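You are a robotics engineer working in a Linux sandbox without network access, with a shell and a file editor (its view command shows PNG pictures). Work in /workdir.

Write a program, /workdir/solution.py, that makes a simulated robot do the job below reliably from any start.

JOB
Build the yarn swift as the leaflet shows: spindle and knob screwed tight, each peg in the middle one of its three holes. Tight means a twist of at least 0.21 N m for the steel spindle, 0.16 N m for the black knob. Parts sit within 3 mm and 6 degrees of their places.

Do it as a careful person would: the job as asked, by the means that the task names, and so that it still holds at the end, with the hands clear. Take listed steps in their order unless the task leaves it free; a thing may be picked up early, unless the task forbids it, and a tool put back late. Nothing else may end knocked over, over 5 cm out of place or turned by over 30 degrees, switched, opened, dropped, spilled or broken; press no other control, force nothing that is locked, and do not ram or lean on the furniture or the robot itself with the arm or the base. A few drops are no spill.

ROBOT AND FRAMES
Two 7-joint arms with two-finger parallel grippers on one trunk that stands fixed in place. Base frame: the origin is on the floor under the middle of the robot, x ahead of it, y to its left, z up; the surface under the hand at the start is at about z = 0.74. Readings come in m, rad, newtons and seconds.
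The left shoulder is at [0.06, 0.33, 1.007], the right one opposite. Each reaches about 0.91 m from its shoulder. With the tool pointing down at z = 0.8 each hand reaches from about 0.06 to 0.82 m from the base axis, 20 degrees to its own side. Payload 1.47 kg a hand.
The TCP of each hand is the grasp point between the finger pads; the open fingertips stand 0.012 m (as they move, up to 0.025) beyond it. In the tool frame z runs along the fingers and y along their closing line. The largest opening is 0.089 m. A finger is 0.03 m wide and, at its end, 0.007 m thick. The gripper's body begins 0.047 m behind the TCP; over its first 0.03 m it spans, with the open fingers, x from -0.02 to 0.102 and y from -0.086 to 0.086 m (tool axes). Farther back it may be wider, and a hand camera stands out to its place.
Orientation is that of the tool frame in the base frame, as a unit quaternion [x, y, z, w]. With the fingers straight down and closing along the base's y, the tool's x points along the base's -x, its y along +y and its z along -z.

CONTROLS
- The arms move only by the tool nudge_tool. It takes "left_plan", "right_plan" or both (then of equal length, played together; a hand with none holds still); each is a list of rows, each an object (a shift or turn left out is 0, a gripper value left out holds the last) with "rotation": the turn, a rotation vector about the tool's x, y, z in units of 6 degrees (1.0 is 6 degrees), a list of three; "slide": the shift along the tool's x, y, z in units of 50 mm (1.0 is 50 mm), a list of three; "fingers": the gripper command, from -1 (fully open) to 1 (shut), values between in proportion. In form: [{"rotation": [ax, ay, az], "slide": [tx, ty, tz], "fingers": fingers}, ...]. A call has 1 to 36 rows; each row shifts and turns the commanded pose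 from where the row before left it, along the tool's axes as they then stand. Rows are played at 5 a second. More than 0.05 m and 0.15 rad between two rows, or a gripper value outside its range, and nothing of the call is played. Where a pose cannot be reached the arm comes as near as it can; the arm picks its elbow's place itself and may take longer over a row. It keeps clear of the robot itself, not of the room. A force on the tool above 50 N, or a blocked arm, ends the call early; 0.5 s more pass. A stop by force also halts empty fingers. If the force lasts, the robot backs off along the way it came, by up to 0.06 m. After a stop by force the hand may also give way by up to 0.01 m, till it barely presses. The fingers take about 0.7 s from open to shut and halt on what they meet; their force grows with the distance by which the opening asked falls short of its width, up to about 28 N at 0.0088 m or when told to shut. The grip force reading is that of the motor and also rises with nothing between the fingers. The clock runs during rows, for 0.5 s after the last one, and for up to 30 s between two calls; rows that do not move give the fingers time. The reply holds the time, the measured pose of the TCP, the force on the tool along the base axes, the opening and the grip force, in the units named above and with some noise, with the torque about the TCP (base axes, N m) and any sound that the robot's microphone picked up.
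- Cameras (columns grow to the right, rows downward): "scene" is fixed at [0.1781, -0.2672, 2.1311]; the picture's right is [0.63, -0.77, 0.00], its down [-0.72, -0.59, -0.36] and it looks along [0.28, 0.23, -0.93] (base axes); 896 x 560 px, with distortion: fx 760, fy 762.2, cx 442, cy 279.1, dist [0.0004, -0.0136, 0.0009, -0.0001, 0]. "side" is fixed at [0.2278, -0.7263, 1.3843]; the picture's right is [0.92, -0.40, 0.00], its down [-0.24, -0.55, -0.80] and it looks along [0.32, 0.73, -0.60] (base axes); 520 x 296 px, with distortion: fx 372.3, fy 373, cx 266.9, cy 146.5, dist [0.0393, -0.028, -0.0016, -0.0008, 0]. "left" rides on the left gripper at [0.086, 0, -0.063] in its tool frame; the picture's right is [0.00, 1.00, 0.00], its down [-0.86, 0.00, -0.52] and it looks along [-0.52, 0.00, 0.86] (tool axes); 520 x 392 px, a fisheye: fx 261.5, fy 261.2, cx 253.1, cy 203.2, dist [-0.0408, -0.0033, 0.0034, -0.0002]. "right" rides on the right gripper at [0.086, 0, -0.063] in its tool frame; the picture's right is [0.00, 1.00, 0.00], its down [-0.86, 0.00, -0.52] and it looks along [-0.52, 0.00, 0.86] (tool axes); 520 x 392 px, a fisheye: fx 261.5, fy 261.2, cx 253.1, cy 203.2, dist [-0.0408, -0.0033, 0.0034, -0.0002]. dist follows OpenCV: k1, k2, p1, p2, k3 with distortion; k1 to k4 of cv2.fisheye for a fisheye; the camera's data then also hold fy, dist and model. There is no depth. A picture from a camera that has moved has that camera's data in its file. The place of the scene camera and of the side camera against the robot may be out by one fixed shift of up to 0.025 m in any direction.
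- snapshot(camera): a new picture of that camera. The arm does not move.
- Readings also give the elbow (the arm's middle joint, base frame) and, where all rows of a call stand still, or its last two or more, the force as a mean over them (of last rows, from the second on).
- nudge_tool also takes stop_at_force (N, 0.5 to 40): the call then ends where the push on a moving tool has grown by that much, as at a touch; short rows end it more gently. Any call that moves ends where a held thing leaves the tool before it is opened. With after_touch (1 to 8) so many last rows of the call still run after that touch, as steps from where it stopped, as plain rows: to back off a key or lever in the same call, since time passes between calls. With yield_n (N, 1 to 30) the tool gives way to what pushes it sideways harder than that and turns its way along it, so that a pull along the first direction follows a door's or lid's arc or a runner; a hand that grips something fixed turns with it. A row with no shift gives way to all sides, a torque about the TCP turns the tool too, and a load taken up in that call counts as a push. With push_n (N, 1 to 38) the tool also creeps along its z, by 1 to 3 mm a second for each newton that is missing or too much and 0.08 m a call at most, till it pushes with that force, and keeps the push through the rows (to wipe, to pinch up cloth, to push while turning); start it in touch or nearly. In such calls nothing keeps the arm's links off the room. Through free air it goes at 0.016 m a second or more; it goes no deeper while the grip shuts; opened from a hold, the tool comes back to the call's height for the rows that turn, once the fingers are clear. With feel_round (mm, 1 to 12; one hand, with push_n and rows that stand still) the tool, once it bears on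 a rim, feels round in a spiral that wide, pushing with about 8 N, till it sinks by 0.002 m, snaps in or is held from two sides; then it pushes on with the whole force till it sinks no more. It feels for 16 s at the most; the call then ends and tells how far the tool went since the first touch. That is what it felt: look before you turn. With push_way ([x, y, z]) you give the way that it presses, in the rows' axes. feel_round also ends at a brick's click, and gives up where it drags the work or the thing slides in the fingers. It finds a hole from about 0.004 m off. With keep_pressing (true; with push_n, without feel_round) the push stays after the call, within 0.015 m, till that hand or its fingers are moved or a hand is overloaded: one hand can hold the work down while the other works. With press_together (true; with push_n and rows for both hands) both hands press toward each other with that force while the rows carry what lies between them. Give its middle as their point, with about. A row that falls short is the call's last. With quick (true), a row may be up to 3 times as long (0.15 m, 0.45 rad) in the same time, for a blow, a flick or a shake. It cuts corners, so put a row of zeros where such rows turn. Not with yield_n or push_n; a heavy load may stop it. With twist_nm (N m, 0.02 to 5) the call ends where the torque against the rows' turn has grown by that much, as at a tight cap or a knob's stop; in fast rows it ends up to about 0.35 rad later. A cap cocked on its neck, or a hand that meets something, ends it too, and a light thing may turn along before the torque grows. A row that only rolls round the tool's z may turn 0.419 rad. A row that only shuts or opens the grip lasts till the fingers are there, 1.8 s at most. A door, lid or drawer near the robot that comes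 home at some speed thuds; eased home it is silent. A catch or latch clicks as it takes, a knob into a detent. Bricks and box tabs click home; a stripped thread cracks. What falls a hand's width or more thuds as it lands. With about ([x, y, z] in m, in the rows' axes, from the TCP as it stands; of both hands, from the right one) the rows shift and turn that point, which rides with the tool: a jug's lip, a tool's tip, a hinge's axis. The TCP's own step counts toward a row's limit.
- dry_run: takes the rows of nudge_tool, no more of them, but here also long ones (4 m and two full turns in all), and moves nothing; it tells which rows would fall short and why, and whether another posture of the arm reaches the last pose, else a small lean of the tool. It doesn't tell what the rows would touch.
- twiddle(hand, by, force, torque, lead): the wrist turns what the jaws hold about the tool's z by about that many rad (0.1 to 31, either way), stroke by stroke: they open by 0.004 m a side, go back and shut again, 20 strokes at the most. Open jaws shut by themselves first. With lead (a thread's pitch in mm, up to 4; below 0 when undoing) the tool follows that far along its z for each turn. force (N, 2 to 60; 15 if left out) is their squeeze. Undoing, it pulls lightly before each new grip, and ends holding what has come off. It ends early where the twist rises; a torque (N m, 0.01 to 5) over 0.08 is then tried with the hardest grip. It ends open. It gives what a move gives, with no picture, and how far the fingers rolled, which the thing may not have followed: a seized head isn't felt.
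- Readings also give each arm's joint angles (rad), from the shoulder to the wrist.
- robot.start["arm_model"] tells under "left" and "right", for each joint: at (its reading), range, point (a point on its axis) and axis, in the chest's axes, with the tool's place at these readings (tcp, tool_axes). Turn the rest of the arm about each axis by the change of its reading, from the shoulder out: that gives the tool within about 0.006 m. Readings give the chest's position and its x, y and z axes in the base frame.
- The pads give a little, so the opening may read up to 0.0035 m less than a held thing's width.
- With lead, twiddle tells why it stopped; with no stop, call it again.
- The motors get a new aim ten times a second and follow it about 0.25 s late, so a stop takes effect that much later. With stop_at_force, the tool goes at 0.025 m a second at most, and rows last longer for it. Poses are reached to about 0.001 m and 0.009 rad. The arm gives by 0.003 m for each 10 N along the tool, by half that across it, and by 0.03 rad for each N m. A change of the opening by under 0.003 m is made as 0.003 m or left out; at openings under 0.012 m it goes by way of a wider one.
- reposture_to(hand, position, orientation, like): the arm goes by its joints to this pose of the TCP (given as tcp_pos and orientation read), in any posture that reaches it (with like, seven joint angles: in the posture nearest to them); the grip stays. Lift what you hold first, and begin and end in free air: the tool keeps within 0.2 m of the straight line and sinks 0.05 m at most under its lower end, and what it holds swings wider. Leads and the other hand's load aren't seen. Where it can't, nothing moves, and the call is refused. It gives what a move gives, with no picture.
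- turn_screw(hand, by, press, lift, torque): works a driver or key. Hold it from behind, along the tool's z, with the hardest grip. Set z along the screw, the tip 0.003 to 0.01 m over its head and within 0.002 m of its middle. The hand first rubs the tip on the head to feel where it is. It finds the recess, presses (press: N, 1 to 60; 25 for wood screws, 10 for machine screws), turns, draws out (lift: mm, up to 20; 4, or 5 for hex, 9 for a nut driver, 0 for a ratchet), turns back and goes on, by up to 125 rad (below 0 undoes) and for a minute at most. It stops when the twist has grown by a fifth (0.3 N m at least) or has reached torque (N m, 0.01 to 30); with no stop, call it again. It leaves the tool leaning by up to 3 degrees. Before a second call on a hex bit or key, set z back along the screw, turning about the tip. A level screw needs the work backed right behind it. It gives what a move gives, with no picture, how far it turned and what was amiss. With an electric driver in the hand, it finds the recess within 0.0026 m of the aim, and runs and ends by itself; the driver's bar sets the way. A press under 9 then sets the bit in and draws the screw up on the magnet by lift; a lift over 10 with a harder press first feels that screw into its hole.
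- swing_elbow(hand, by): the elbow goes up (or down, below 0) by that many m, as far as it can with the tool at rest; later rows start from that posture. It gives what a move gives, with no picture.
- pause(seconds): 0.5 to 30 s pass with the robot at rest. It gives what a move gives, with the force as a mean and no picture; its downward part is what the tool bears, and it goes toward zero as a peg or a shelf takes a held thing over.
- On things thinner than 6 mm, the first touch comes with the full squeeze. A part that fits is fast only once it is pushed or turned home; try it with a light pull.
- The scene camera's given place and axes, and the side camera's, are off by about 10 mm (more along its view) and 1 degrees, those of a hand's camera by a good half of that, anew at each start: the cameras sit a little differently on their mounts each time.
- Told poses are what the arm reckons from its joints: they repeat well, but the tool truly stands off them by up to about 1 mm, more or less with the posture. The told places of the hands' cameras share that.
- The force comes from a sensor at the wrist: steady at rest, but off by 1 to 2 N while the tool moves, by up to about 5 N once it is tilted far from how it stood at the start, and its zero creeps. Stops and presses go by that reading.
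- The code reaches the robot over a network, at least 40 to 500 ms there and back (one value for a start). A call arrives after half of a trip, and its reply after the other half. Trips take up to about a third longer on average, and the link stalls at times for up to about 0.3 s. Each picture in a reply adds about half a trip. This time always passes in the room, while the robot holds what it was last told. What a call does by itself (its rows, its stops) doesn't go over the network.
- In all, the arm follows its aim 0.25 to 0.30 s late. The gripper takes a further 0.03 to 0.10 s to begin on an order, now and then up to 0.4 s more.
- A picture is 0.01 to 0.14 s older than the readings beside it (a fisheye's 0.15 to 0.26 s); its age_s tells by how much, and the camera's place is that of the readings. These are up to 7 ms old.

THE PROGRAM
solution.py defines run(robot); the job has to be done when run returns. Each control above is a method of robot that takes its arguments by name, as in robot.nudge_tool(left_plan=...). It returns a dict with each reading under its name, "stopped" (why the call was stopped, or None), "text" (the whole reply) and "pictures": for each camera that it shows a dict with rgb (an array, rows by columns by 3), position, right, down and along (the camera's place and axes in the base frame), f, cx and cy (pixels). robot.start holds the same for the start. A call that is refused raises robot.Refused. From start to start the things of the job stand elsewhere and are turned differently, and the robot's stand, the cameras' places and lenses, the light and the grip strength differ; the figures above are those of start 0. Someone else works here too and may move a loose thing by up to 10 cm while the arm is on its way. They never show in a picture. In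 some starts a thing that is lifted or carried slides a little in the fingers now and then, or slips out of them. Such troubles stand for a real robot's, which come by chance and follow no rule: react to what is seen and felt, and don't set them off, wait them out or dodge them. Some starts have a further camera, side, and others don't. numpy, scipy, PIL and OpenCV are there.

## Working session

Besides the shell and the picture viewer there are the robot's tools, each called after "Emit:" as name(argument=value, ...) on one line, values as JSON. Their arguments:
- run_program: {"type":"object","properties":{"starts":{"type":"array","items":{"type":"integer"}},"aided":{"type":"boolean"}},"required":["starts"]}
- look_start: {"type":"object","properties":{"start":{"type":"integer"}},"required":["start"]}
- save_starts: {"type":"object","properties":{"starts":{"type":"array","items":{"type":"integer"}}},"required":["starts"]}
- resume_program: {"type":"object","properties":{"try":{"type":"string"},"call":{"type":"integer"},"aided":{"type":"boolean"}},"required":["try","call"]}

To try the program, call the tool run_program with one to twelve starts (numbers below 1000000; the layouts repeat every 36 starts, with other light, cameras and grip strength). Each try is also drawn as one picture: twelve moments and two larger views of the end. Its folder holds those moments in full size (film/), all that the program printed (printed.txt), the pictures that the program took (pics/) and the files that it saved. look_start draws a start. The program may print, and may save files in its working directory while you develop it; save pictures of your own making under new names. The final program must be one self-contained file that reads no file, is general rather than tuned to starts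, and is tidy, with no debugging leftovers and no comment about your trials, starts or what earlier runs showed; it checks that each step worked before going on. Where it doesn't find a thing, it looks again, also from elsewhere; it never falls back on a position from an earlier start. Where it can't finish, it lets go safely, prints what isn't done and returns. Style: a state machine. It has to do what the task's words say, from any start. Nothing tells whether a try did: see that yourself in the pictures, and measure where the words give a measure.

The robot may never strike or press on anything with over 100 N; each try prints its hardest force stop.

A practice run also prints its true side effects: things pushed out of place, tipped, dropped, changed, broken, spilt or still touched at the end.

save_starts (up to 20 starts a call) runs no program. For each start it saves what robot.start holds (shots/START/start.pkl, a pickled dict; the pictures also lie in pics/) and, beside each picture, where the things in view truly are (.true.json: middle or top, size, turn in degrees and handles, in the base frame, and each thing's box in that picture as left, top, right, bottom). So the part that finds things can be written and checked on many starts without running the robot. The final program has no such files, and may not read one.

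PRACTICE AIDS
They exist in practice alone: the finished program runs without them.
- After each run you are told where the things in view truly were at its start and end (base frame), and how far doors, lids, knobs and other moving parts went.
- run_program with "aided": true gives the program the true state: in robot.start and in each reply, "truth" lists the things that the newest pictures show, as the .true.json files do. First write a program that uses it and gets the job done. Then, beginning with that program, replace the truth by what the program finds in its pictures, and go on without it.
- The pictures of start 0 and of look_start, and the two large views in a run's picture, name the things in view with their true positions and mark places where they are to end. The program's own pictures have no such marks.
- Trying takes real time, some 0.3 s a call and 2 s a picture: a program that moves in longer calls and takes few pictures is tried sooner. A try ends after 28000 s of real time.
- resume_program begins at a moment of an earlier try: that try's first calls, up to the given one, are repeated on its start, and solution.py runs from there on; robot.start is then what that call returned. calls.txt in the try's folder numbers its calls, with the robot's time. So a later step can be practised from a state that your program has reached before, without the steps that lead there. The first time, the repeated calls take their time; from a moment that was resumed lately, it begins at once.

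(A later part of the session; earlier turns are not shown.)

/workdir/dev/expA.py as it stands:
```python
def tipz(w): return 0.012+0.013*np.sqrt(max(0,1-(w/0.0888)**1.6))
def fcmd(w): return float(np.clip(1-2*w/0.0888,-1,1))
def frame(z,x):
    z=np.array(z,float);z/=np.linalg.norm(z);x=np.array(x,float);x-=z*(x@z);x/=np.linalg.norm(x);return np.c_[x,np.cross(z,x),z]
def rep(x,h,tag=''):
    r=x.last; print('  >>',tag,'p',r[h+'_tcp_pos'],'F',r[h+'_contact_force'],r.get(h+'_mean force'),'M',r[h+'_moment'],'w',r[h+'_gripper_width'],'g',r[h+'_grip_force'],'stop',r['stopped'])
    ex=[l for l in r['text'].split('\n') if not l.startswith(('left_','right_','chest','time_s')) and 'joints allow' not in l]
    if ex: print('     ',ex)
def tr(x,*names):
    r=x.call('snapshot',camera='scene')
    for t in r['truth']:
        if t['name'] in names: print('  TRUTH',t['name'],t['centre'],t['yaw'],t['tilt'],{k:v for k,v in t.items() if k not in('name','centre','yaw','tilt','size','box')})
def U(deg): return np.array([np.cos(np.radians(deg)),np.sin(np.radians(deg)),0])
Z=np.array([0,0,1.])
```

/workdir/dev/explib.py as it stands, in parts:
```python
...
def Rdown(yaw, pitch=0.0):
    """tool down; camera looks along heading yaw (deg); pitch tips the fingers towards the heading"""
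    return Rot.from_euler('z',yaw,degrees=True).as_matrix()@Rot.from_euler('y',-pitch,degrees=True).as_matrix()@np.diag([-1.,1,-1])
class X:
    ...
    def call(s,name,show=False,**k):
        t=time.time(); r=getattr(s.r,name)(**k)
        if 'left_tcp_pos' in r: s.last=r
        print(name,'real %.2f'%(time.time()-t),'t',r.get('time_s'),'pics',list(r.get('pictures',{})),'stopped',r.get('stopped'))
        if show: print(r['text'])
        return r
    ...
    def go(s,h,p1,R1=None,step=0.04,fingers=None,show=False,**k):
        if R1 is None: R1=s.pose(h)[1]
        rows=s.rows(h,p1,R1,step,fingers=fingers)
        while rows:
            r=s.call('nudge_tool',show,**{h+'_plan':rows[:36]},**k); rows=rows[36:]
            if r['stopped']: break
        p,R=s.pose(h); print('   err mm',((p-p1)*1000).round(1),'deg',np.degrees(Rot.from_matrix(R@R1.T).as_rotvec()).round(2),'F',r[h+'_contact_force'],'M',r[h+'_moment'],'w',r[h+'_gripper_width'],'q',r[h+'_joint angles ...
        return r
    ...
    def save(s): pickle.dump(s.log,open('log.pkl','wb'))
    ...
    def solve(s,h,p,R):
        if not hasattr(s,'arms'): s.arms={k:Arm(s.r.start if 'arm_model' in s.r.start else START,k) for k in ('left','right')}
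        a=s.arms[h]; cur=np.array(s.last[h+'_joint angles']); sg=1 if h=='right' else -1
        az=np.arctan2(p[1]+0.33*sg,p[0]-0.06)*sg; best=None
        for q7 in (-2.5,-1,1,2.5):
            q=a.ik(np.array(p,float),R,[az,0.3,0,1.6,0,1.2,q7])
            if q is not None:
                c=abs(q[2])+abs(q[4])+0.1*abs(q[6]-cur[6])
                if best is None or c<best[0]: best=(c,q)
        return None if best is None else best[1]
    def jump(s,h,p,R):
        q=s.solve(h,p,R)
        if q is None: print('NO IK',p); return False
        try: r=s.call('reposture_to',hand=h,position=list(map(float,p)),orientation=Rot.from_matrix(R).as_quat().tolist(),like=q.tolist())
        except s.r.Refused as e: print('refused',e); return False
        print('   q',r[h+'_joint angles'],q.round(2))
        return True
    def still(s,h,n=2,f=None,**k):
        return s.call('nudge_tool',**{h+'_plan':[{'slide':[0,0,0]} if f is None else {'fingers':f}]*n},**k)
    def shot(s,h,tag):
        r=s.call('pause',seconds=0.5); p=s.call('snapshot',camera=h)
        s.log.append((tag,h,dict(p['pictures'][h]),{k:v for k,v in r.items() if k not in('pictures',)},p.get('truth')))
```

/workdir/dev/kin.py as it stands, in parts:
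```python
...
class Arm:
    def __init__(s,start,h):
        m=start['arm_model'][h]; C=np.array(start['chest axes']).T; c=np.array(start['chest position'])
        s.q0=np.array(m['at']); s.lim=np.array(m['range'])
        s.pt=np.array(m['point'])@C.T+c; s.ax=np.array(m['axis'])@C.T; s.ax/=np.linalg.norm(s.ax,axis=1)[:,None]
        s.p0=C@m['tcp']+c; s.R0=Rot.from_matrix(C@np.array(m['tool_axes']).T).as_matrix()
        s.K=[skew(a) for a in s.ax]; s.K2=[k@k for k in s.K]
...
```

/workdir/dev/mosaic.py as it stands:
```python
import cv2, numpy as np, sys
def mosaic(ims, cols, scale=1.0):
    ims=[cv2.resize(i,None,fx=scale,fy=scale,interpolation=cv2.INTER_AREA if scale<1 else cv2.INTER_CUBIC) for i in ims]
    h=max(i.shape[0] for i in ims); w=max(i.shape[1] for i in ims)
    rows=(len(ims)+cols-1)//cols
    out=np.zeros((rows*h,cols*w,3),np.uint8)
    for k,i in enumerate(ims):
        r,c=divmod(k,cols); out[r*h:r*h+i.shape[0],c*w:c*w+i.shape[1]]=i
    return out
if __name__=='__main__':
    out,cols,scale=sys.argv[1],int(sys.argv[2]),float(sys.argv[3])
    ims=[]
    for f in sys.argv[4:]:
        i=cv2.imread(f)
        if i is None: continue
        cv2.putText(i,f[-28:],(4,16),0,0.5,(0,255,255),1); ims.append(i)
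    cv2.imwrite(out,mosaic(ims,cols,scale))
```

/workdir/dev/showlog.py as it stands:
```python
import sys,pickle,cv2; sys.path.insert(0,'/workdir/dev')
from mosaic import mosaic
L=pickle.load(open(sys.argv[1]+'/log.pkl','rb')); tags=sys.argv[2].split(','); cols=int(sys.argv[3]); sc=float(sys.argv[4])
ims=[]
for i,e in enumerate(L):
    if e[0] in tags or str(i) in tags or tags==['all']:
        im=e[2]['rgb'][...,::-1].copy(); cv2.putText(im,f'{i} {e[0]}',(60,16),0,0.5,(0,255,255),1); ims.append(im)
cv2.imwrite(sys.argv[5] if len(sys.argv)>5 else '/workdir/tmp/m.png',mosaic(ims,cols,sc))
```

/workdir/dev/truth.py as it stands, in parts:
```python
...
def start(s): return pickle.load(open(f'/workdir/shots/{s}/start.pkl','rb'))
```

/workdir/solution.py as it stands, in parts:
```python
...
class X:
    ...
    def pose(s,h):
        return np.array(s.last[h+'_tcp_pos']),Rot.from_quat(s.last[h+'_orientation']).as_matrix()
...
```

Emit:
run_program(starts=[3], aided=true)

```text
start 3: the program ran to its end; ended at 75 s after 65 calls; force stops 0; side effects: sw spindle is still touched; picture: runs/005_start3/film.png
truly, at the start (base frame, m): beech foot middle [0.607, 0.022, 0.753], turned 148.0 degrees; walnut foot middle [0.621, -0.109, 0.753], turned 14.0 degrees; beech arm middle [0.423, 0.133, 0.749], turned -83.0 degrees; walnut arm middle [0.56, -0.288, 0.749], turned 174.0 degrees; wooden spacer middle [0.733, -0.193, 0.753], turned 168.0 degrees; brass bearing ring middle [0.671, -0.389, 0.744], turned 9.0 degrees; brass bearing ring middle [0.383, -0.108, 0.744], turned -80.0 degrees; wooden peg middle [0.621, 0.239, 0.798], turned 104.0 degrees; wooden peg middle [0.633, 0.191, 0.798], turned 104.0 degrees; wooden peg middle [0.67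, 0.251, 0.798], turned 104.0 degrees; wooden peg middle [0.682, 0.202, 0.798], turned 104.0 degrees; steel spindle middle [0.833, 0.262, 0.751], turned -58.0 degrees; black knob middle [0.758, 0.006, 0.75], turned -108.0 degrees; starched round mat middle [0.675, 0.57, 0.788], turned -79.0 degrees; drying stand middle [0.675, 0.57, 0.763], turned 90.0 degrees
truly, at the end (base frame, m): beech foot middle [0.607, 0.023, 0.753], turned 148.0 degrees; walnut foot middle [0.607, 0.023, 0.753], turned 58.0 degrees; beech arm middle [0.423, 0.133, 0.749], turned -83.0 degrees; walnut arm middle [0.56, -0.288, 0.749], turned 174.0 degrees; wooden spacer middle [0.733, -0.193, 0.753], turned 168.0 degrees; brass bearing ring middle [0.671, -0.389, 0.744], turned 9.0 degrees; brass bearing ring middle [0.383, -0.108, 0.744], turned -80.0 degrees; wooden peg middle [0.621, 0.239, 0.798], turned 104.0 degrees; wooden peg middle [0.633, 0.191, 0.798], turned 104.0 degrees; wooden peg middle [0.67, 0.251, 0.798], turned 104.0 degrees; wooden peg middle [0.682, 0.202, 0.798], turned 104.0 degrees; steel spindle middle [0.606, 0.023, 0.829], turned 44.0 degrees; black knob middle [0.758, 0.006, 0.75], turned -108.0 degrees; peg block middle [0.676, 0.227, 0.753], turned -76.0 degrees; leaflet middle [0.944, -0.042, 0.873], turned -89.0 degrees; starched round mat middle [0.675, 0.57, 0.788], turned -79.0 degrees
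.103, 0.033, 2.065, 0.97, 0.941, -0.26]
pause real 0.73 t 57.7 pics [] stopped None
snapshot real 0.52 t None pics ['right'] stopped None
pause real 0.80 t 58.9 pics [] stopped None
snapshot real 0.64 t None pics ['left'] stopped None
nudge_tool real 1.99 t 61.6 pics [] stopped None
   err mm [0.7 0.7 0.2] deg [ 0.18 -0.04  0.11] F [-0.1, -0.1, 0.0] M [-0.02, -0.03, 0.0] w 0.0304 q [0.344, 0.197, 0.079, 2.051, 1.035, 0.833, -0.293]
  >>  p [0.5207, 0.0005, 0.9404] F [-0.1, -0.1, 0.0] None M [-0.02, -0.03, 0.0] w 0.0304 g 0.0 stop None
pause real 0.76 t 62.7 pics [] stopped None
snapshot real 0.46 t None pics ['right'] stopped None
pause real 0.75 t 63.8 pics [] stopped None
snapshot real 0.46 t None pics ['left'] stopped None
nudge_tool real 1.04 t 65.1 pics [] stopped None
  >> grip p [0.5206, 0.0005, 0.9407] F [-0.3, 0.9, 0.8] [-0.17, 0.37, 0.31] M [0.16, 0.0, 0.02] w 0.008 g 27.4 stop None
  >>  p [0.5197, 0.0633, 0.9032] F [0.2, -1.2, -1.8] [0.05, -0.67, -1.35] M [0.0, -0.02, 0.01] w 0.0296 g 28.0 stop None
nudge_tool real 1.19 t 66.3 pics [] stopped None
nudge_tool real 0.88 t 67.3 pics [] stopped None
   err mm [-0.4  0.3 -0.4] deg [0.   0.06 0.15] F [0.0, -0.1, 0.1] M [0.04, 0.0, 0.0] w 0.0604 q [-0.037, 0.099, 0.222, 2.147, 0.956, 0.991, 1.161]
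pause real 0.83 t 68.3 pics [] stopped None
snapshot real 0.47 t None pics ['right'] stopped None
pause real 0.84 t 69.5 pics [] stopped None
snapshot real 0.44 t None pics ['left'] stopped None
  >>  p [0.5207, 0.0003, 0.94] F [-0.1, -0.1, -0.2] [-0.04, -0.11, -0.18] M [-0.05, -0.02, 0.01] w 0.008 g 27.9 stop None
nudge_tool real 1.93 t 71.8 pics [] stopped None
   err mm [0.1 0.2 0.2] deg [ 0.21 -0.14 -0.1 ] F [0.0, 0.0, 0.1] M [0.01, 0.0, -0.01] w 0.0604 q [-0.049, -0.225, 0.241, 2.323, 0.056, 1.037, 1.203]
nudge_tool real 2.32 t 74.0 pics [] stopped None
   err mm [ 0.2 -0.6  0.2] deg [ 0.45 -0.08 -0.51] F [0.1, 0.4, 0.2] M [-0.05, -0.01, -0.01] w 0.008 q [0.691, 0.712, -0.18, 1.297, 0.136, 1.138, 0.855]
pause real 0.84 t 75.0 pics [] stopped None
snapshot real 0.47 t None pics ['right'] stopped None
  >>  p [0.6062, 0.0226, 0.876] F [-0.1, 0.0, 0.0] [-0.13, -0.01, 0.03] M [0.0, -0.02, 0.0] w 0.008 g 28.0 stop None
snapshot real 0.68 t None pics ['scene'] stopped None
  TRUTH beech foot [0.607, 0.023, 0.753] 148.0 0 {'foot_top_z': [0.74, 0.766]}
  TRUTH walnut foot [0.607, 0.023, 0.753] 58.0 0 {'foot_top_z': [0.74, 0.766]}
  TRUTH steel spindle [0.606, 0.022, 0.829] 44.0 1 {'foot_top_z': [0.775, 0.884]}
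```

```bash
cd /workdir; grep -E ">>|TRUTH|^      |NO IK|refus" runs/005_start3/printed.txt | head -16; python3 dev/showlog.py runs/005_start3 all 4 0.9
```

```text
  >> grip p [0.5821, -0.1179, 0.7684] F [0.0, -0.2, 0.7] [-0.11, -0.12, 0.64] M [-0.04, 0.11, 0.0] w 0.038 g 27.8 stop None
  >> lift p [0.5821, -0.1191, 0.8077] F [-0.2, 0.0, -1.0] [-0.25, -0.01, -1.02] M [-0.01, 0.01, 0.0] w 0.038 g 28.2 stop None
  >>  p [0.5853, -0.0108, 0.8078] F [-0.1, 0.1, -1.3] [-0.1, 0.08, -1.29] M [-0.05, 0.01, 0.0] w 0.038 g 27.3 stop None
  >> down p [0.5863, -0.011, 0.7684] F [0.0, 0.2, 1.1] None M [-0.15, 0.14, -0.01] w 0.038 g 28.2 stop stopped in row 16 (right hand): the force on the tool changed by as much as was asked; the commanded pose now lies on the row's line, as far along as the tool got
      ["stopped in row 16 (right hand): the force on the tool changed by as much as was asked; the commanded pose now lies on the row's line, as far along as the tool got"]
  >>  p [0.5852, -0.0113, 0.7685] F [0.0, 0.0, 0.0] [0.13, 0.19, 0.48] M [0.05, -0.02, 0.0] w 0.038 g 28.2 stop None
  TRUTH beech foot [0.607, 0.023, 0.753] 148.0 0 {'foot_top_z': [0.74, 0.766]}
  TRUTH walnut foot [0.607, 0.023, 0.753] 58.0 0 {'foot_top_z': [0.74, 0.766]}
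  >>  p [0.8342, 0.2845, 0.7726] F [-0.8, -0.2, 3.1] None M [0.02, 0.06, 0.02] w 0.0448 g 0.3 stop None
  >> grip p [0.8339, 0.2847, 0.7719] F [-1.0, 1.1, 2.8] [-1.13, 0.54, 2.9] M [0.05, -0.01, 0.01] w 0.0296 g 28.4 stop None
  >> lift p [0.7824, 0.2839, 0.9119] F [-0.1, -0.1, -1.2] [-0.09, -0.08, -1.22] M [0.02, 0.0, 0.01] w 0.0296 g 28.2 stop None
  >>  p [0.52, 0.0637, 0.9035] F [-0.2, -0.1, -1.1] [-0.2, -0.08, -1.12] M [0.05, -0.03, 0.01] w 0.0296 g 27.7 stop None
  >>  p [0.5207, 0.0005, 0.9404] F [-0.1, -0.1, 0.0] None M [-0.02, -0.03, 0.0] w 0.0304 g 0.0 stop None
  >> grip p [0.5206, 0.0005, 0.9407] F [-0.3, 0.9, 0.8] [-0.17, 0.37, 0.31] M [0.16, 0.0, 0.02] w 0.008 g 27.4 stop None
  >>  p [0.5197, 0.0633, 0.9032] F [0.2, -1.2, -1.8] [0.05, -0.67, -1.35] M [0.0, -0.02, 0.01] w 0.0296 g 28.0 stop None
  >>  p [0.5207, 0.0003, 0.94] F [-0.1, -0.1, -0.2] [-0.04, -0.11, -0.18] M [-0.05, -0.02, 0.01] w 0.008 g 27.9 stop None
```

View /workdir/tmp/m.png

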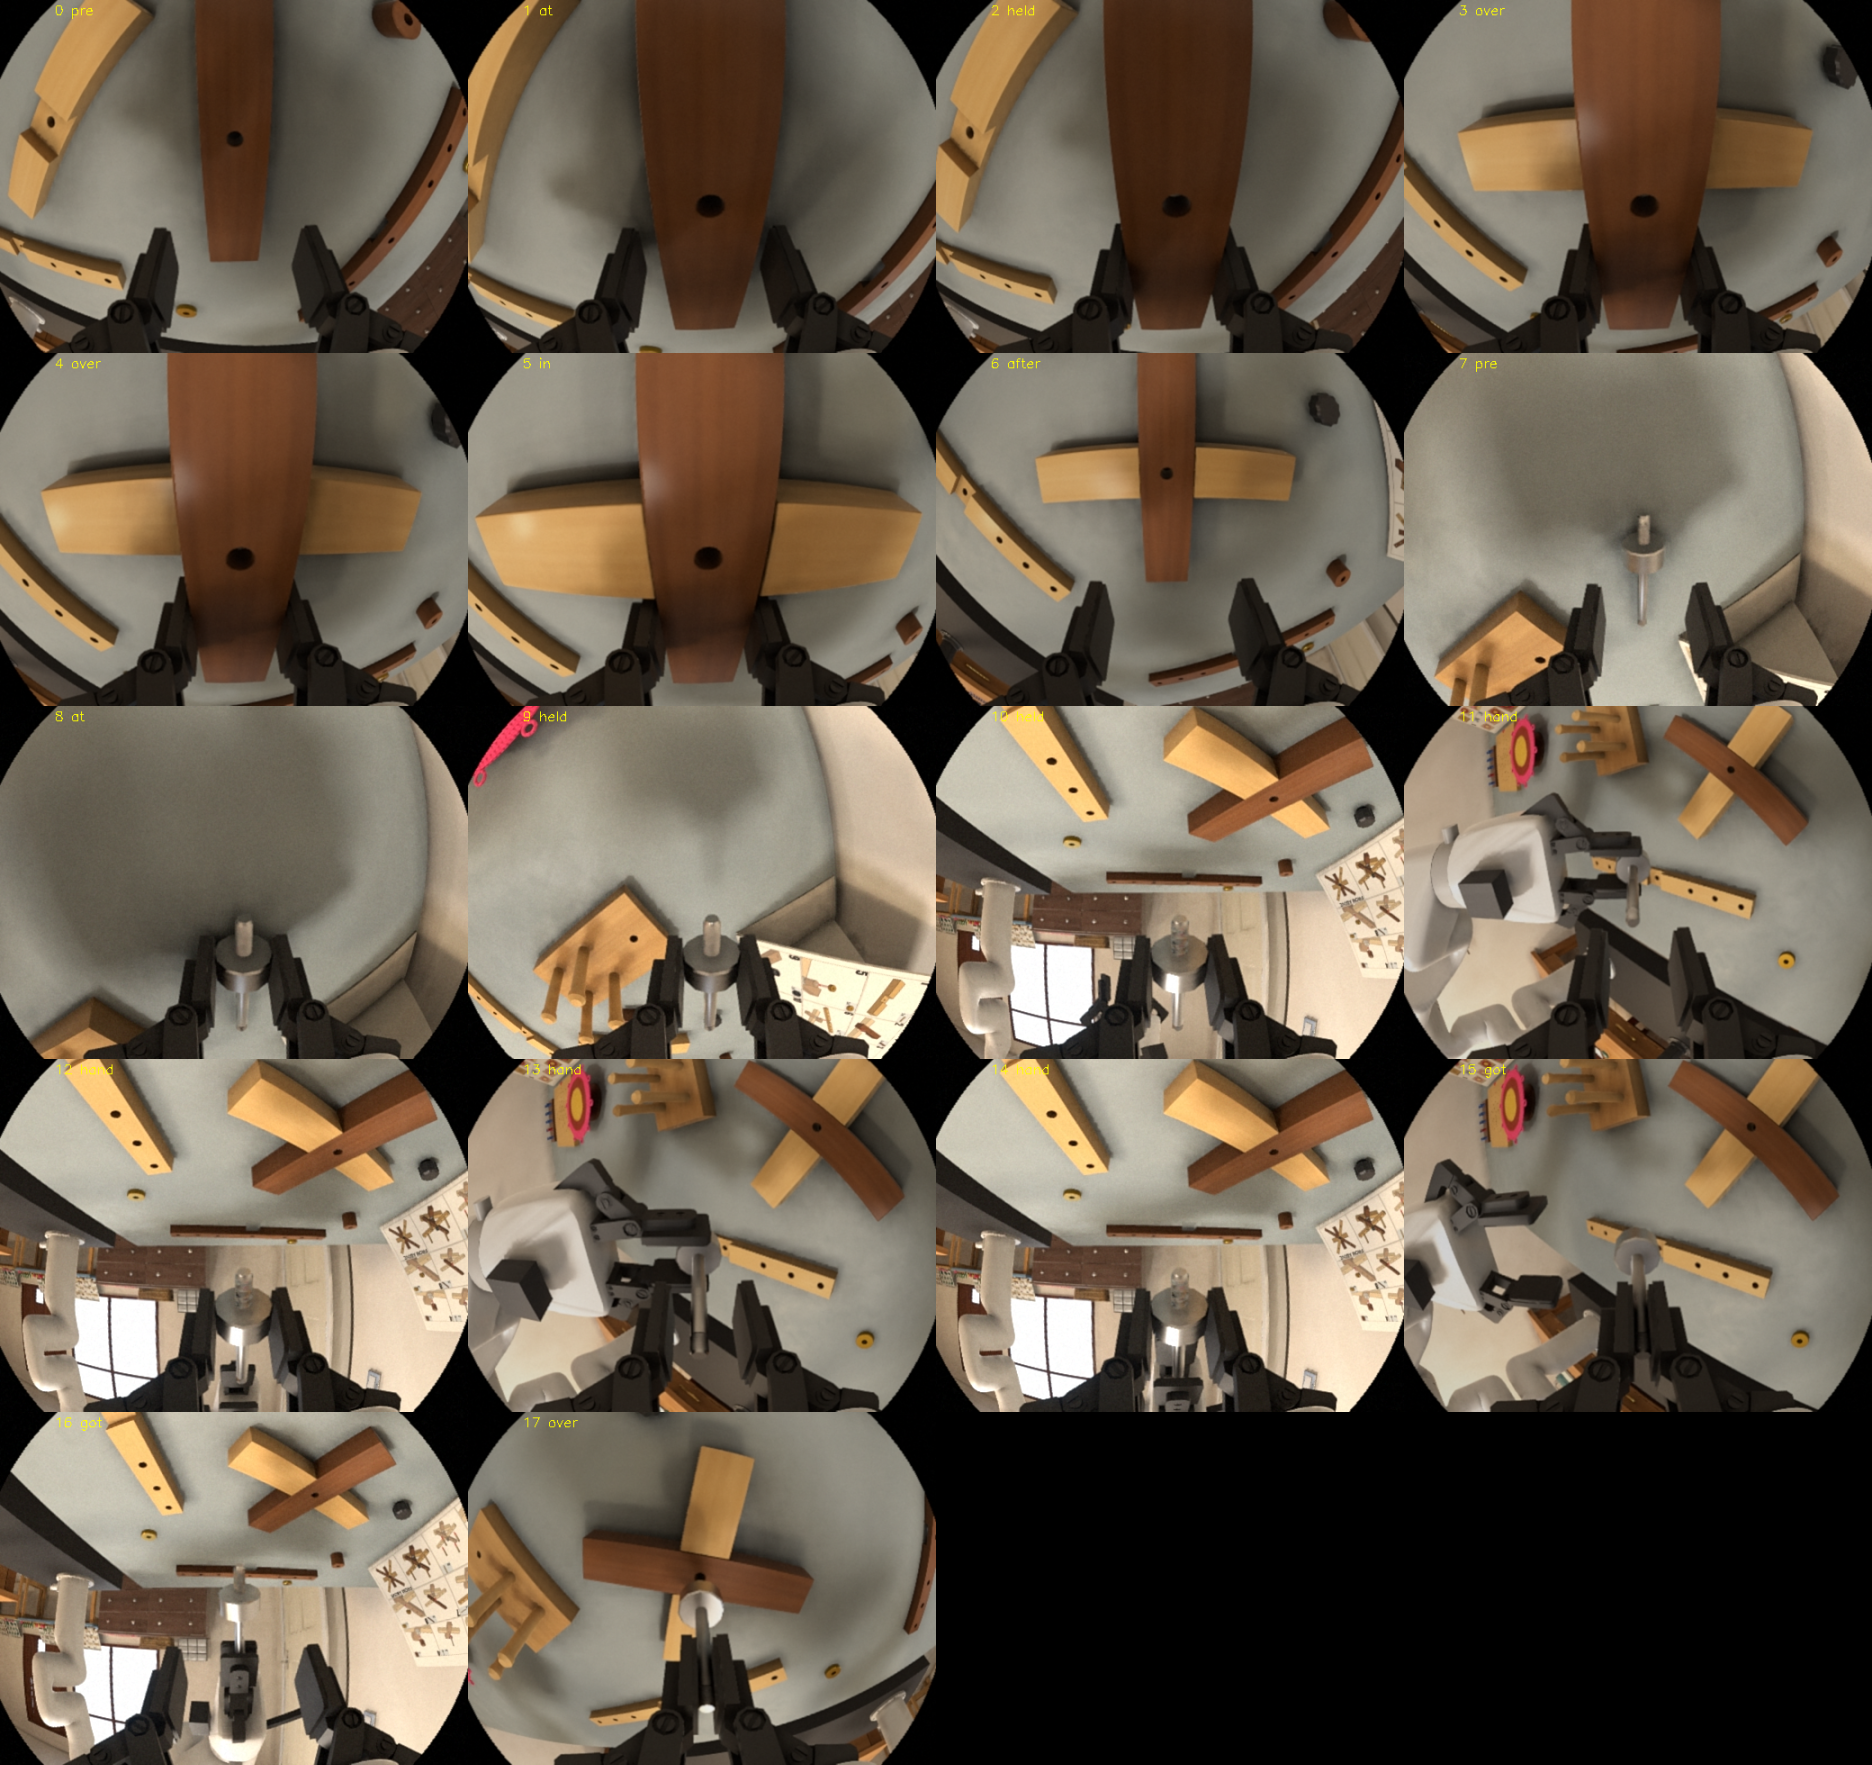

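```bash
cd /workdir; tail -4 runs/005_start3/calls.txt; python3 - <<'E'
import pickle
S=pickle.load(open('/workdir/shots/3/start.pkl','rb'))
open('/workdir/dev/startmodel.py','w').write('START='+repr({k:S[k] for k in('arm_model','chest axes','chest position')})+'\n')
E
cat dev/startmodel.py dev/kin.py dev/explib.py dev/expA.py > dev/head.py; cp dev/head.py solution.py; cat >> solution.py <<'E'
def run(robot):
    x=X(robot)
    try:
        c=np.array([0.6066,0.023,0.766])
        x.go('right',c+0.104*Z,Rdown(160),step=0.004); x.still('right'); rep(x,'right')
        x.go('right',c+0.075*Z,Rdown(160),step=0.002,stop_at_force=4); rep(x,'right','down'); x.shot('right','in'); rep(x,'right'); tr(x,'steel spindle','beech foot','walnut foot')
        # left holds the beech foot's end
        R=Rdown(148.4+180,0); p=c+0.082*U(148.4)+0.002*Z
        R=frame([0.55*U(148.4-180)[0],0.55*U(148.4-180)[1],-0.83],U(148.4-180)); p=c+0.078*U(148.4)-0.008*Z-0.014*R[:,2]
        R=frame(R[:,2],-R[:,0])
        x.jump('left',p-0.12*R[:,2],R); x.go('left',p-0.05*R[:,2],R,fingers=fcmd(0.06)); x.go('left',p,R,step=0.005,stop_at_force=5); rep(x,'left'); x.still('left',1,1.0); rep(x,'left'); x.shot('left','hold')
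        for k in range(3):
            r=x.call('twiddle',hand='right',by=12,force=28,torque=0.3,lead=1.25); rep(x,'right','twiddle'); rep(x,'left'); print(r.keys()); tr(x,'steel spindle','beech foot','walnut foot'); x.shot('left','tw'); x.shot('right','tw')
    finally:
        x.save()
E
```

```text
62 74.0 s nudge_tool
63 75.0 s pause
64 75.1 s snapshot
65 75.2 s snapshot
```

Emit:
resume_program(try="005_start3", call=63, aided=true)

```text
start 3: the program ran to its end; ended at 234 s after 30 calls; force stops 0; side effects: sw foot0 is still touched; picture: runs/006_start3/film.png
truly, at the start (base frame, m): beech foot middle [0.607, 0.022, 0.753], turned 148.0 degrees; walnut foot middle [0.621, -0.109, 0.753], turned 14.0 degrees; beech arm middle [0.423, 0.133, 0.749], turned -83.0 degrees; walnut arm middle [0.56, -0.288, 0.749], turned 174.0 degrees; wooden spacer middle [0.733, -0.193, 0.753], turned 168.0 degrees; brass bearing ring middle [0.671, -0.389, 0.744], turned 9.0 degrees; brass bearing ring middle [0.383, -0.108, 0.744], turned -80.0 degrees; wooden peg middle [0.621, 0.239, 0.798], turned 104.0 degrees; wooden peg middle [0.633, 0.191, 0.798], turned 104.0 degrees; wooden peg middle [0.67, 0.251, 0.798], turned 104.0 degrees; wooden peg middle [0.682, 0.202, 0.798], turned 104.0 degrees; steel spindle middle [0.833, 0.262, 0.751], turned -58.0 degrees; black knob middle [0.758, 0.006, 0.75], turned -108.0 degrees; starched round mat middle [0.675, 0.57, 0.788], turned -79.0 degrees; drying stand middle [0.675, 0.57, 0.763], turned 90.0 degrees
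truly, at the end (base frame, m): beech foot middle [0.607, 0.022, 0.753], turned 148.0 degrees; walnut foot middle [0.607, 0.023, 0.753], turned 58.0 degrees; beech arm middle [0.423, 0.133, 0.749], turned -83.0 degrees; walnut arm middle [0.56, -0.288, 0.749], turned 174.0 degrees; wooden spacer middle [0.733, -0.193, 0.753], turned 168.0 degrees; brass bearing ring middle [0.671, -0.389, 0.744], turned 9.0 degrees; brass bearing ring middle [0.383, -0.108, 0.744], turned -80.0 degrees; wooden peg middle [0.621, 0.239, 0.798], turned 104.0 degrees; wooden peg middle [0.633, 0.191, 0.798], turned 104.0 degrees; wooden peg middle [0.67, 0.251, 0.798], turned 104.0 degrees; wooden peg middle [0.682, 0.202, 0.798], turned 104.0 degrees; steel spindle middle [0.607, 0.023, 0.799], turned -135.0 degrees; black knob middle [0.758, 0.006, 0.75], turned -108.0 degrees; peg block middle [0.676, 0.227, 0.753], turned -76.0 degrees; leaflet middle [0.944, -0.042, 0.873], turned -89.0 degrees
ers rolled: 12.008', 'strokes: 5']
  >>  p [0.5329, 0.068, 0.7689] F [0.1, -0.6, 1.0] [0.3, -0.34, 0.71] M [0.17, 0.19, -0.01] w 0.038 g 27.5 stop None
      ['fingers rolled: 12.008', 'strokes: 5']
dict_keys(['stopped', 'text', 'time_s', 'left_tcp_pos', 'left_orientation', 'left_contact_force', 'left_mean force', 'left_moment', 'left_gripper_width', 'left_grip_force', 'left_joint angles', 'left_elbow', 'right_tcp_pos', 'right_orientation', 'right_contact_force', 'right_mean force', 'right_moment', 'right_gripper_width', 'right_grip_force', 'right_joint angles', 'right_elbow', 'chest position', 'chest axes', 'fingers rolled', 'strokes', 'truth', 'pictures'])
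snapshot real 0.94 t None pics ['scene'] stopped None
  TRUTH beech foot [0.607, 0.022, 0.753] 148.0 0 {'foot_top_z': [0.74, 0.766]}
  TRUTH walnut foot [0.607, 0.022, 0.753] 58.0 0 {'foot_top_z': [0.74, 0.766]}
  TRUTH steel spindle [0.607, 0.022, 0.801] 122.0 0 {'foot_top_z': [0.747, 0.855]}
pause real 1.13 t 182.1 pics [] stopped None
snapshot real 0.50 t None pics ['left'] stopped None
pause real 1.12 t 183.2 pics [] stopped None
snapshot real 0.52 t None pics ['right'] stopped None
twiddle real 53.95 t 231.5 pics [] stopped None
  >> twiddle p [0.6069, 0.0233, 0.8436] F [0.0, 0.1, 0.4] [-0.11, 0.01, 0.34] M [-0.01, 0.0, 0.0] w 0.014 g 0.0 stop None
      ['fingers rolled: 12.008', 'strokes: 5']
  >>  p [0.5331, 0.0682, 0.7689] F [0.2, 0.6, 0.3] [0.39, 0.48, 0.29] M [0.12, 0.07, 0.01] w 0.038 g 27.6 stop None
      ['fingers rolled: 12.008', 'strokes: 5']
dict_keys(['stopped', 'text', 'time_s', 'left_tcp_pos', 'left_orientation', 'left_contact_force', 'left_mean force', 'left_moment', 'left_gripper_width', 'left_grip_force', 'left_joint angles', 'left_elbow', 'right_tcp_pos', 'right_orientation', 'right_contact_force', 'right_mean force', 'right_moment', 'right_gripper_width', 'right_grip_force', 'right_joint angles', 'right_elbow', 'chest position', 'chest axes', 'fingers rolled', 'strokes', 'truth', 'pictures'])
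snapshot real 1.04 t None pics ['scene'] stopped None
  TRUTH beech foot [0.607, 0.022, 0.753] 148.0 0 {'foot_top_z': [0.74, 0.766]}
  TRUTH walnut foot [0.607, 0.023, 0.753] 58.0 0 {'foot_top_z': [0.74, 0.766]}
  TRUTH steel spindle [0.607, 0.023, 0.799] -135.0 0 {'foot_top_z': [0.745, 0.853]}
pause real 1.07 t 232.6 pics [] stopped None
snapshot real 0.53 t None pics ['left'] stopped None
pause real 1.09 t 233.8 pics [] stopped None
snapshot real 0.53 t None pics ['right'] stopped None
```

```bash
cd /workdir; grep -E ">>|TRUTH steel|^      |NO IK|refus|^twiddle" runs/006_start3/printed.txt | cut -c1-220 | head -24; python3 dev/showlog.py runs/006_start3 0,1,2,6,7 3 0.9
```

```text
  >>  p [0.6062, 0.0229, 0.8698] F [0.0, 0.1, 0.2] [-0.06, 0.09, 0.23] M [-0.02, 0.0, 0.0] w 0.008 g 27.9 stop None
  >> down p [0.607, 0.0231, 0.8526] F [0.1, -0.2, 0.6] None M [0.03, 0.01, -0.01] w 0.008 g 27.7 stop stopped in row 12 (right hand): the force on the tool changed by as much as was asked; the commanded pose now lies on 
      ["stopped in row 12 (right hand): the force on the tool changed by as much as was asked; the commanded pose now lies on the row's line, as far along as the tool got"]
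  >>  p [0.607, 0.0231, 0.8526] F [0.2, -0.1, 0.5] [0.2, -0.14, 0.44] M [0.01, -0.01, -0.01] w 0.008 g 28.0 stop None
  TRUTH steel spindle [0.608, 0.022, 0.806] 46.0 0 {'foot_top_z': [0.752, 0.86]}
  >>  p [0.5332, 0.0681, 0.7691] F [0.0, 0.0, 0.3] None M [0.01, 0.01, 0.01] w 0.0604 g 0.1 stop None
  >>  p [0.5331, 0.0679, 0.7691] F [-0.2, -0.5, 0.7] [-0.23, -0.13, 0.54] M [0.03, -0.05, 0.04] w 0.038 g 28.0 stop None
twiddle real 53.29 t 138.8 pics [] stopped None
  >> twiddle p [0.6063, 0.0227, 0.8493] F [0.1, 0.0, 0.1] [0.06, 0.03, 0.02] M [0.0, 0.01, 0.0] w 0.014 g 0.1 stop None
      ['fingers rolled: 12.008', 'strokes: 6']
  >>  p [0.5329, 0.068, 0.7689] F [0.2, -0.3, 0.3] [0.54, -0.3, 0.84] M [0.02, 0.01, -0.07] w 0.038 g 27.5 stop None
      ['fingers rolled: 12.008', 'strokes: 6']
  TRUTH steel spindle [0.607, 0.022, 0.804] 87.0 0 {'foot_top_z': [0.75, 0.858]}
twiddle real 45.04 t 181.0 pics [] stopped None
  >> twiddle p [0.6067, 0.0231, 0.8464] F [-0.2, -0.1, 0.1] [-0.23, -0.07, 0.08] M [0.02, -0.04, 0.01] w 0.014 g 0.1 stop None
      ['fingers rolled: 12.008', 'strokes: 5']
  >>  p [0.5329, 0.068, 0.7689] F [0.1, -0.6, 1.0] [0.3, -0.34, 0.71] M [0.17, 0.19, -0.01] w 0.038 g 27.5 stop None
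      ['fingers rolled: 12.008', 'strokes: 5']
  TRUTH steel spindle [0.607, 0.022, 0.801] 122.0 0 {'foot_top_z': [0.747, 0.855]}
twiddle real 53.95 t 231.5 pics [] stopped None
  >> twiddle p [0.6069, 0.0233, 0.8436] F [0.0, 0.1, 0.4] [-0.11, 0.01, 0.34] M [-0.01, 0.0, 0.0] w 0.014 g 0.0 stop None
      ['fingers rolled: 12.008', 'strokes: 5']
  >>  p [0.5331, 0.0682, 0.7689] F [0.2, 0.6, 0.3] [0.39, 0.48, 0.29] M [0.12, 0.07, 0.01] w 0.038 g 27.6 stop None
      ['fingers rolled: 12.008', 'strokes: 5']
```

View /workdir/tmp/m.png

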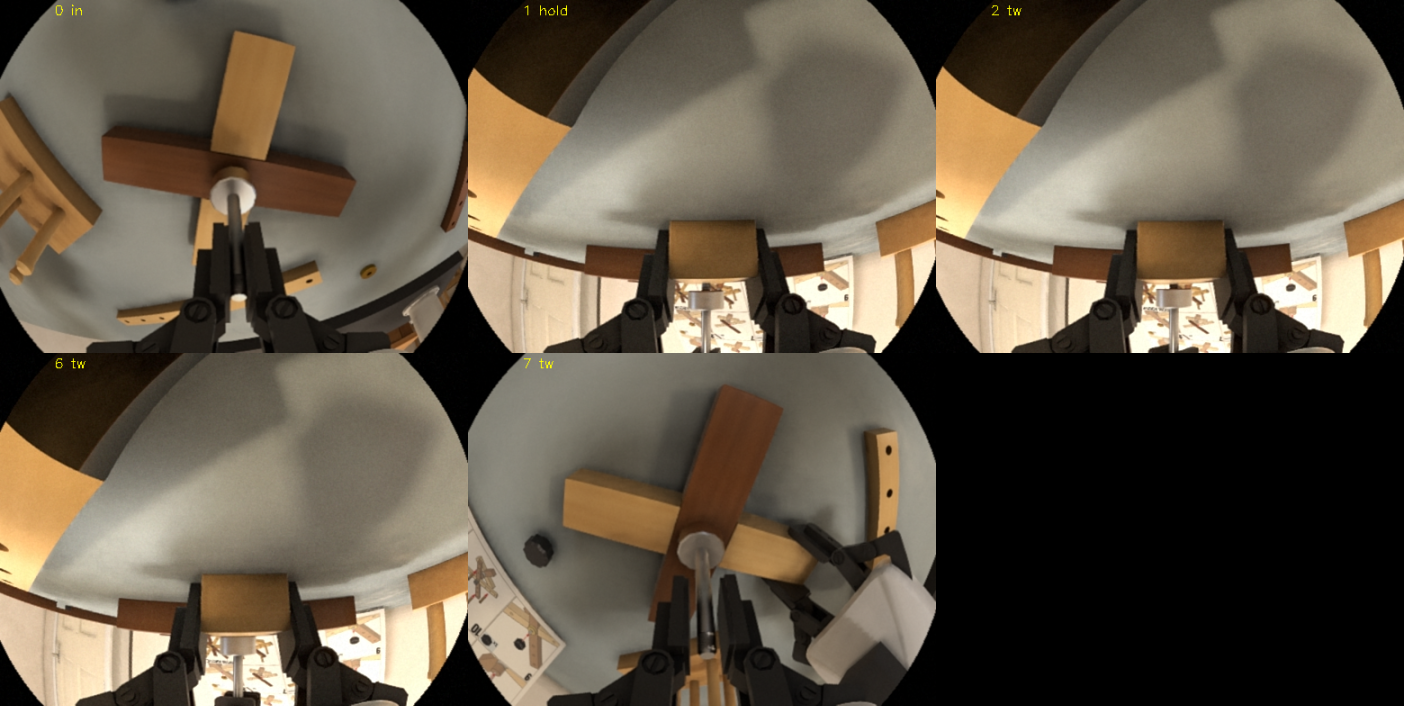

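```bash
cd /workdir; tail -5 runs/006_start3/calls.txt; cp dev/head.py solution.py; cat >> solution.py <<'E'
def roll(x,h,rad,n,hold=0,**k):
    return x.call('nudge_tool',**{h+'_plan':[{'rotation':[0,0,float(rad/n/np.radians(6))]}]*n+[{'slide':[0,0,0]}]*hold},**k)
def run(robot):
    x=X(robot)
    try:
        print(x.last['right_joint angles'])
        x.go('right',x.pose('right')[0],Rdown(200))
        x.still('right',1,1.0); rep(x,'right','grip'); print(x.last['right_joint angles'])
        for k in range(14):
            roll(x,'right',0.15,2,2); rep(x,'right','roll'); rep(x,'left'); 
            if k%2: tr(x,'steel spindle')
        x.still('right',1,fcmd(0.016)); rep(x,'right')
        r=x.call('twiddle',hand='right',by=3,force=60,torque=0.3,lead=1.25); rep(x,'right','twiddle'); tr(x,'steel spindle')
    finally:
        x.save()
E
```

```text
89 231.5 s snapshot
90 232.6 s pause
91 232.7 s snapshot
92 233.8 s pause
93 233.8 s snapshot
```

Emit:
resume_program(try="006_start3", call=92, aided=true)

```text
start 3: the program ran to its end; ended at 286 s after 26 calls; force stops 0; side effects: sw foot0 is still touched; picture: runs/007_start3/film.png
truly, at the start (base frame, m): beech foot middle [0.607, 0.022, 0.753], turned 148.0 degrees; walnut foot middle [0.621, -0.109, 0.753], turned 14.0 degrees; beech arm middle [0.423, 0.133, 0.749], turned -83.0 degrees; walnut arm middle [0.56, -0.288, 0.749], turned 174.0 degrees; wooden spacer middle [0.733, -0.193, 0.753], turned 168.0 degrees; brass bearing ring middle [0.671, -0.389, 0.744], turned 9.0 degrees; brass bearing ring middle [0.383, -0.108, 0.744], turned -80.0 degrees; wooden peg middle [0.621, 0.239, 0.798], turned 104.0 degrees; wooden peg middle [0.633, 0.191, 0.798], turned 104.0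 degrees; wooden peg middle [0.67, 0.251, 0.798], turned 104.0 degrees; wooden peg middle [0.682, 0.202, 0.798], turned 104.0 degrees; steel spindle middle [0.833, 0.262, 0.751], turned -58.0 degrees; black knob middle [0.758, 0.006, 0.75], turned -108.0 degrees; starched round mat middle [0.675, 0.57, 0.788], turned -79.0 degrees; drying stand middle [0.675, 0.57, 0.763], turned 90.0 degrees
truly, at the end (base frame, m): beech foot middle [0.607, 0.023, 0.753], turned 148.0 degrees; walnut foot middle [0.607, 0.023, 0.753], turned 58.0 degrees; beech arm middle [0.423, 0.133, 0.749], turned -83.0 degrees; walnut arm middle [0.56, -0.288, 0.749], turned 174.0 degrees; wooden spacer middle [0.733, -0.193, 0.753], turned 168.0 degrees; brass bearing ring middle [0.671, -0.389, 0.744], turned 9.0 degrees; brass bearing ring middle [0.383, -0.108, 0.744], turned -80.0 degrees; wooden peg middle [0.621, 0.239, 0.798], turned 104.0 degrees; wooden peg middle [0.633, 0.191, 0.798], turned 104.0 degrees; wooden peg middle [0.67, 0.251, 0.798], turned 104.0 degrees; wooden peg middle [0.682, 0.202, 0.798], turned 104.0 degrees; steel spindle middle [0.607, 0.023, 0.799], turned -135.0 degrees; black knob middle [0.758, 0.006, 0.75], turned -108.0 degrees; peg block middle [0.676, 0.227, 0.753], turned -76.0 degrees; leaflet middle [0.944, -0.042, 0.873], turned -89.0 degrees
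  p [0.5329, 0.0682, 0.7689] F [-0.1, 0.1, 0.3] [-0.01, 0.14, 0.2] M [0.07, 0.08, -0.05] w 0.038 g 27.9 stop None
nudge_tool real 2.44 t 253.3 pics [] stopped None
  >> roll p [0.6064, 0.0235, 0.843] F [0.2, 0.2, 0.0] [0.21, -0.06, 0.05] M [0.04, -0.03, 0.05] w 0.008 g 27.8 stop None
  >>  p [0.5329, 0.0682, 0.7689] F [0.0, 0.4, 0.2] [0.0, 0.19, 0.2] M [0.07, 0.12, -0.13] w 0.038 g 27.8 stop None
snapshot real 0.81 t None pics ['scene'] stopped None
  TRUTH steel spindle [0.607, 0.022, 0.799] -135.0 0 {'foot_top_z': [0.745, 0.853]}
nudge_tool real 3.73 t 255.6 pics [] stopped None
  >> roll p [0.6067, 0.023, 0.843] F [0.1, 0.2, 0.3] [0.11, 0.21, 0.24] M [0.0, -0.06, 0.0] w 0.008 g 27.7 stop None
  >>  p [0.5329, 0.068, 0.7689] F [0.1, -0.5, 0.4] [-0.08, -0.34, 0.37] M [0.06, 0.09, -0.11] w 0.038 g 27.5 stop None
nudge_tool real 2.37 t 257.0 pics [] stopped None
  >> roll p [0.6071, 0.0227, 0.8432] F [0.1, -0.2, 0.1] [0.09, -0.13, 0.17] M [0.03, -0.04, 0.0] w 0.008 g 28.0 stop None
  >>  p [0.5331, 0.0683, 0.7688] F [0.5, 0.3, 0.2] [0.35, 0.08, 0.17] M [0.04, 0.05, -0.04] w 0.038 g 28.0 stop None
snapshot real 0.74 t None pics ['scene'] stopped None
  TRUTH steel spindle [0.607, 0.023, 0.799] -135.0 0 {'foot_top_z': [0.746, 0.853]}
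nudge_tool real 2.12 t 258.5 pics [] stopped None
  >> roll p [0.6067, 0.023, 0.8434] F [1.0, -0.6, -0.5] [0.87, -0.62, -0.59] M [-0.04, -0.12, 0.0] w 0.0076 g 28.0 stop None
  >>  p [0.5328, 0.0684, 0.7689] F [-1.0, 0.6, 0.2] [-0.78, 0.75, 0.29] M [0.04, 0.05, -0.05] w 0.038 g 27.7 stop None
nudge_tool real 2.11 t 259.9 pics [] stopped None
  >> roll p [0.6073, 0.0231, 0.8434] F [0.1, -0.1, -0.1] [0.24, -0.19, -0.32] M [0.01, -0.15, 0.03] w 0.008 g 28.2 stop None
  >>  p [0.5333, 0.0685, 0.769] F [0.2, -0.2, 0.2] [0.01, -0.07, 0.28] M [0.08, 0.14, -0.08] w 0.038 g 27.3 stop None
snapshot real 0.76 t None pics ['scene'] stopped None
  TRUTH steel spindle [0.607, 0.023, 0.8] -135.0 0 {'foot_top_z': [0.746, 0.854]}
nudge_tool real 2.37 t 261.8 pics [] stopped None
  >>  p [0.6064, 0.0234, 0.8437] F [0.1, 0.1, 0.4] [-0.05, 0.0, -0.12] M [-0.02, 0.01, -0.01] w 0.016 g 0.1 stop None
twiddle real 32.50 t 285.5 pics [] stopped None
  >> twiddle p [0.6064, 0.0235, 0.8433] F [-0.1, 0.0, 0.2] [0.09, 0.03, 0.12] M [-0.01, -0.01, -0.01] w 0.014 g 0.1 stop None
      ['fingers rolled: 3.002', 'strokes: 3']
snapshot real 1.06 t None pics ['scene'] stopped None
  TRUTH steel spindle [0.607, 0.023, 0.799] -135.0 0 {'foot_top_z': [0.745, 0.853]}
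```

```bash
cd /workdir; grep -E ">> (roll|grip)|TRUTH steel|^\[" runs/007_start3/printed.txt | cut -c1-150 | head -24; grep -E "TRUTH steel" runs/006_start3/printed.txt
```

```text
[0.75, 0.757, -0.258, 1.33, 0.206, 1.075, 2.272]
  >> grip p [0.6069, 0.0231, 0.8431] F [-0.5, -0.1, 0.2] [-0.16, -0.01, 0.29] M [0.02, -0.06, 0.05] w 0.008 g 27.6 stop None
[0.478, 0.754, 0.138, 1.319, -0.106, 1.079, 0.281]
  >> roll p [0.6069, 0.0231, 0.8431] F [-0.2, -0.1, 0.4] [-0.08, 0.07, 0.31] M [0.01, 0.03, 0.0] w 0.008 g 28.2 stop None
  >> roll p [0.6069, 0.023, 0.8431] F [0.2, 0.2, 0.1] [0.13, 0.08, 0.11] M [-0.04, 0.04, -0.02] w 0.0076 g 28.0 stop None
  TRUTH steel spindle [0.607, 0.022, 0.799] -135.0 0 {'foot_top_z': [0.745, 0.853]}
  >> roll p [0.6069, 0.023, 0.843] F [-0.3, -0.3, 0.5] [-0.16, -0.26, 0.4] M [0.0, -0.05, 0.04] w 0.008 g 28.3 stop None
  >> roll p [0.607, 0.023, 0.843] F [-0.1, -0.1, 0.0] [-0.12, -0.13, 0.11] M [-0.02, -0.01, 0.01] w 0.008 g 27.8 stop None
  TRUTH steel spindle [0.607, 0.022, 0.799] -135.0 0 {'foot_top_z': [0.745, 0.853]}
  >> roll p [0.6069, 0.0231, 0.843] F [1.4, -0.6, 0.4] [0.27, -1.03, 0.39] M [0.0, 0.0, -0.05] w 0.008 g 27.9 stop None
  >> roll p [0.6065, 0.0231, 0.843] F [0.1, 0.1, 0.2] [0.1, -0.07, 0.18] M [-0.04, 0.02, 0.01] w 0.0076 g 27.9 stop None
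  TRUTH steel spindle [0.607, 0.022, 0.799] -135.0 0 {'foot_top_z': [0.745, 0.853]}
  >> roll p [0.6064, 0.0233, 0.843] F [0.2, 0.2, 0.1] [0.03, 0.11, 0.08] M [-0.02, -0.03, 0.05] w 0.008 g 28.1 stop None
  >> roll p [0.6066, 0.0232, 0.843] F [0.1, -0.2, 0.2] [0.14, -0.06, 0.32] M [0.01, -0.05, -0.01] w 0.008 g 27.5 stop None
  TRUTH steel spindle [0.607, 0.022, 0.799] -135.0 0 {'foot_top_z': [0.745, 0.853]}
  >> roll p [0.6065, 0.0233, 0.843] F [0.0, 0.3, 0.2] [0.05, 0.35, 0.14] M [0.0, -0.01, 0.01] w 0.0076 g 28.8 stop None
  >> roll p [0.6064, 0.0235, 0.843] F [0.2, 0.2, 0.0] [0.21, -0.06, 0.05] M [0.04, -0.03, 0.05] w 0.008 g 27.8 stop None
  TRUTH steel spindle [0.607, 0.022, 0.799] -135.0 0 {'foot_top_z': [0.745, 0.853]}
  >> roll p [0.6067, 0.023, 0.843] F [0.1, 0.2, 0.3] [0.11, 0.21, 0.24] M [0.0, -0.06, 0.0] w 0.008 g 27.7 stop None
  >> roll p [0.6071, 0.0227, 0.8432] F [0.1, -0.2, 0.1] [0.09, -0.13, 0.17] M [0.03, -0.04, 0.0] w 0.008 g 28.0 stop None
  TRUTH steel spindle [0.607, 0.023, 0.799] -135.0 0 {'foot_top_z': [0.746, 0.853]}
  >> roll p [0.6067, 0.023, 0.8434] F [1.0, -0.6, -0.5] [0.87, -0.62, -0.59] M [-0.04, -0.12, 0.0] w 0.0076 g 28.0 stop None
  >> roll p [0.6073, 0.0231, 0.8434] F [0.1, -0.1, -0.1] [0.24, -0.19, -0.32] M [0.01, -0.15, 0.03] w 0.008 g 28.2 stop None
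  TRUTH steel spindle [0.607, 0.023, 0.8] -135.0 0 {'foot_top_z': [0.746, 0.854]}
  TRUTH steel spindle [0.608, 0.022, 0.806] 46.0 0 {'foot_top_z': [0.752, 0.86]}
  TRUTH steel spindle [0.607, 0.022, 0.804] 87.0 0 {'foot_top_z': [0.75, 0.858]}
  TRUTH steel spindle [0.607, 0.022, 0.801] 122.0 0 {'foot_top_z': [0.747, 0.855]}
  TRUTH steel spindle [0.607, 0.023, 0.799] -135.0 0 {'foot_top_z': [0.745, 0.853]}
```

```bash
cd /workdir; cat >> dev/expA.py <<'E'
def roll(x,h,rad,n,hold=0,**k):
    return x.call('nudge_tool',**{h+'_plan':[{'rotation':[0,0,float(rad/n/np.radians(6))]}]*n+[{'slide':[0,0,0]}]*hold},**k)
def turn(x,h,c,rad,n,hold=0,**k):
    p,R=x.pose(h); ax=R.T@(-Z)
    return x.call('nudge_tool',about=list(map(float,R.T@(c-p))),**{h+'_plan':[{'rotation':list(map(float,ax*rad/n/np.radians(6)))}]*n+[{'slide':[0,0,0]}]*hold},**k)
E
cat dev/startmodel.py dev/kin.py dev/explib.py dev/expA.py > dev/head.py; cp dev/head.py solution.py; cat >> solution.py <<'E'
def run(robot):
    x=X(robot)
    try:
        x.go('right',x.pose('right')[0],Rdown(200))
        x.still('right',1,1.0); rep(x,'right','grip')
        for t in (0.05,0.08,0.12,0.16,0.2):
            roll(x,'right',0.4,4,twist_nm=t); rep(x,'right','shaft %.2f'%t)
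        x.still('right',1,fcmd(0.045)); x.go('right',x.pose('right')[0]+0.06*Z)
        c=np.array([0.6069,0.0229,0.7715]); th=np.radians(40)
        d=U(-80); z=-d*np.sin(th)-Z*np.cos(th); R=frame(z,Z); p=c-R@[-0.008,0,0.023]
        x.go('right',p+0.1*Z,R); x.go('right',p-0.05*z+0.01*Z,R); x.shot('right','pre'); x.go('right',p,R,step=0.005,stop_at_force=4); rep(x,'right','at')
        x.still('right',1,1.0); rep(x,'right','grip'); x.shot('right','collar'); x.shot('left','collar')
        for k in range(16):
            turn(x,'right',c,0.06,2); rep(x,'right','turn'); x.call('pause',seconds=0.5); rep(x,'right','rest'); tr(x,'steel spindle')
    finally:
        x.save()
E
```

```text
(no output)
```

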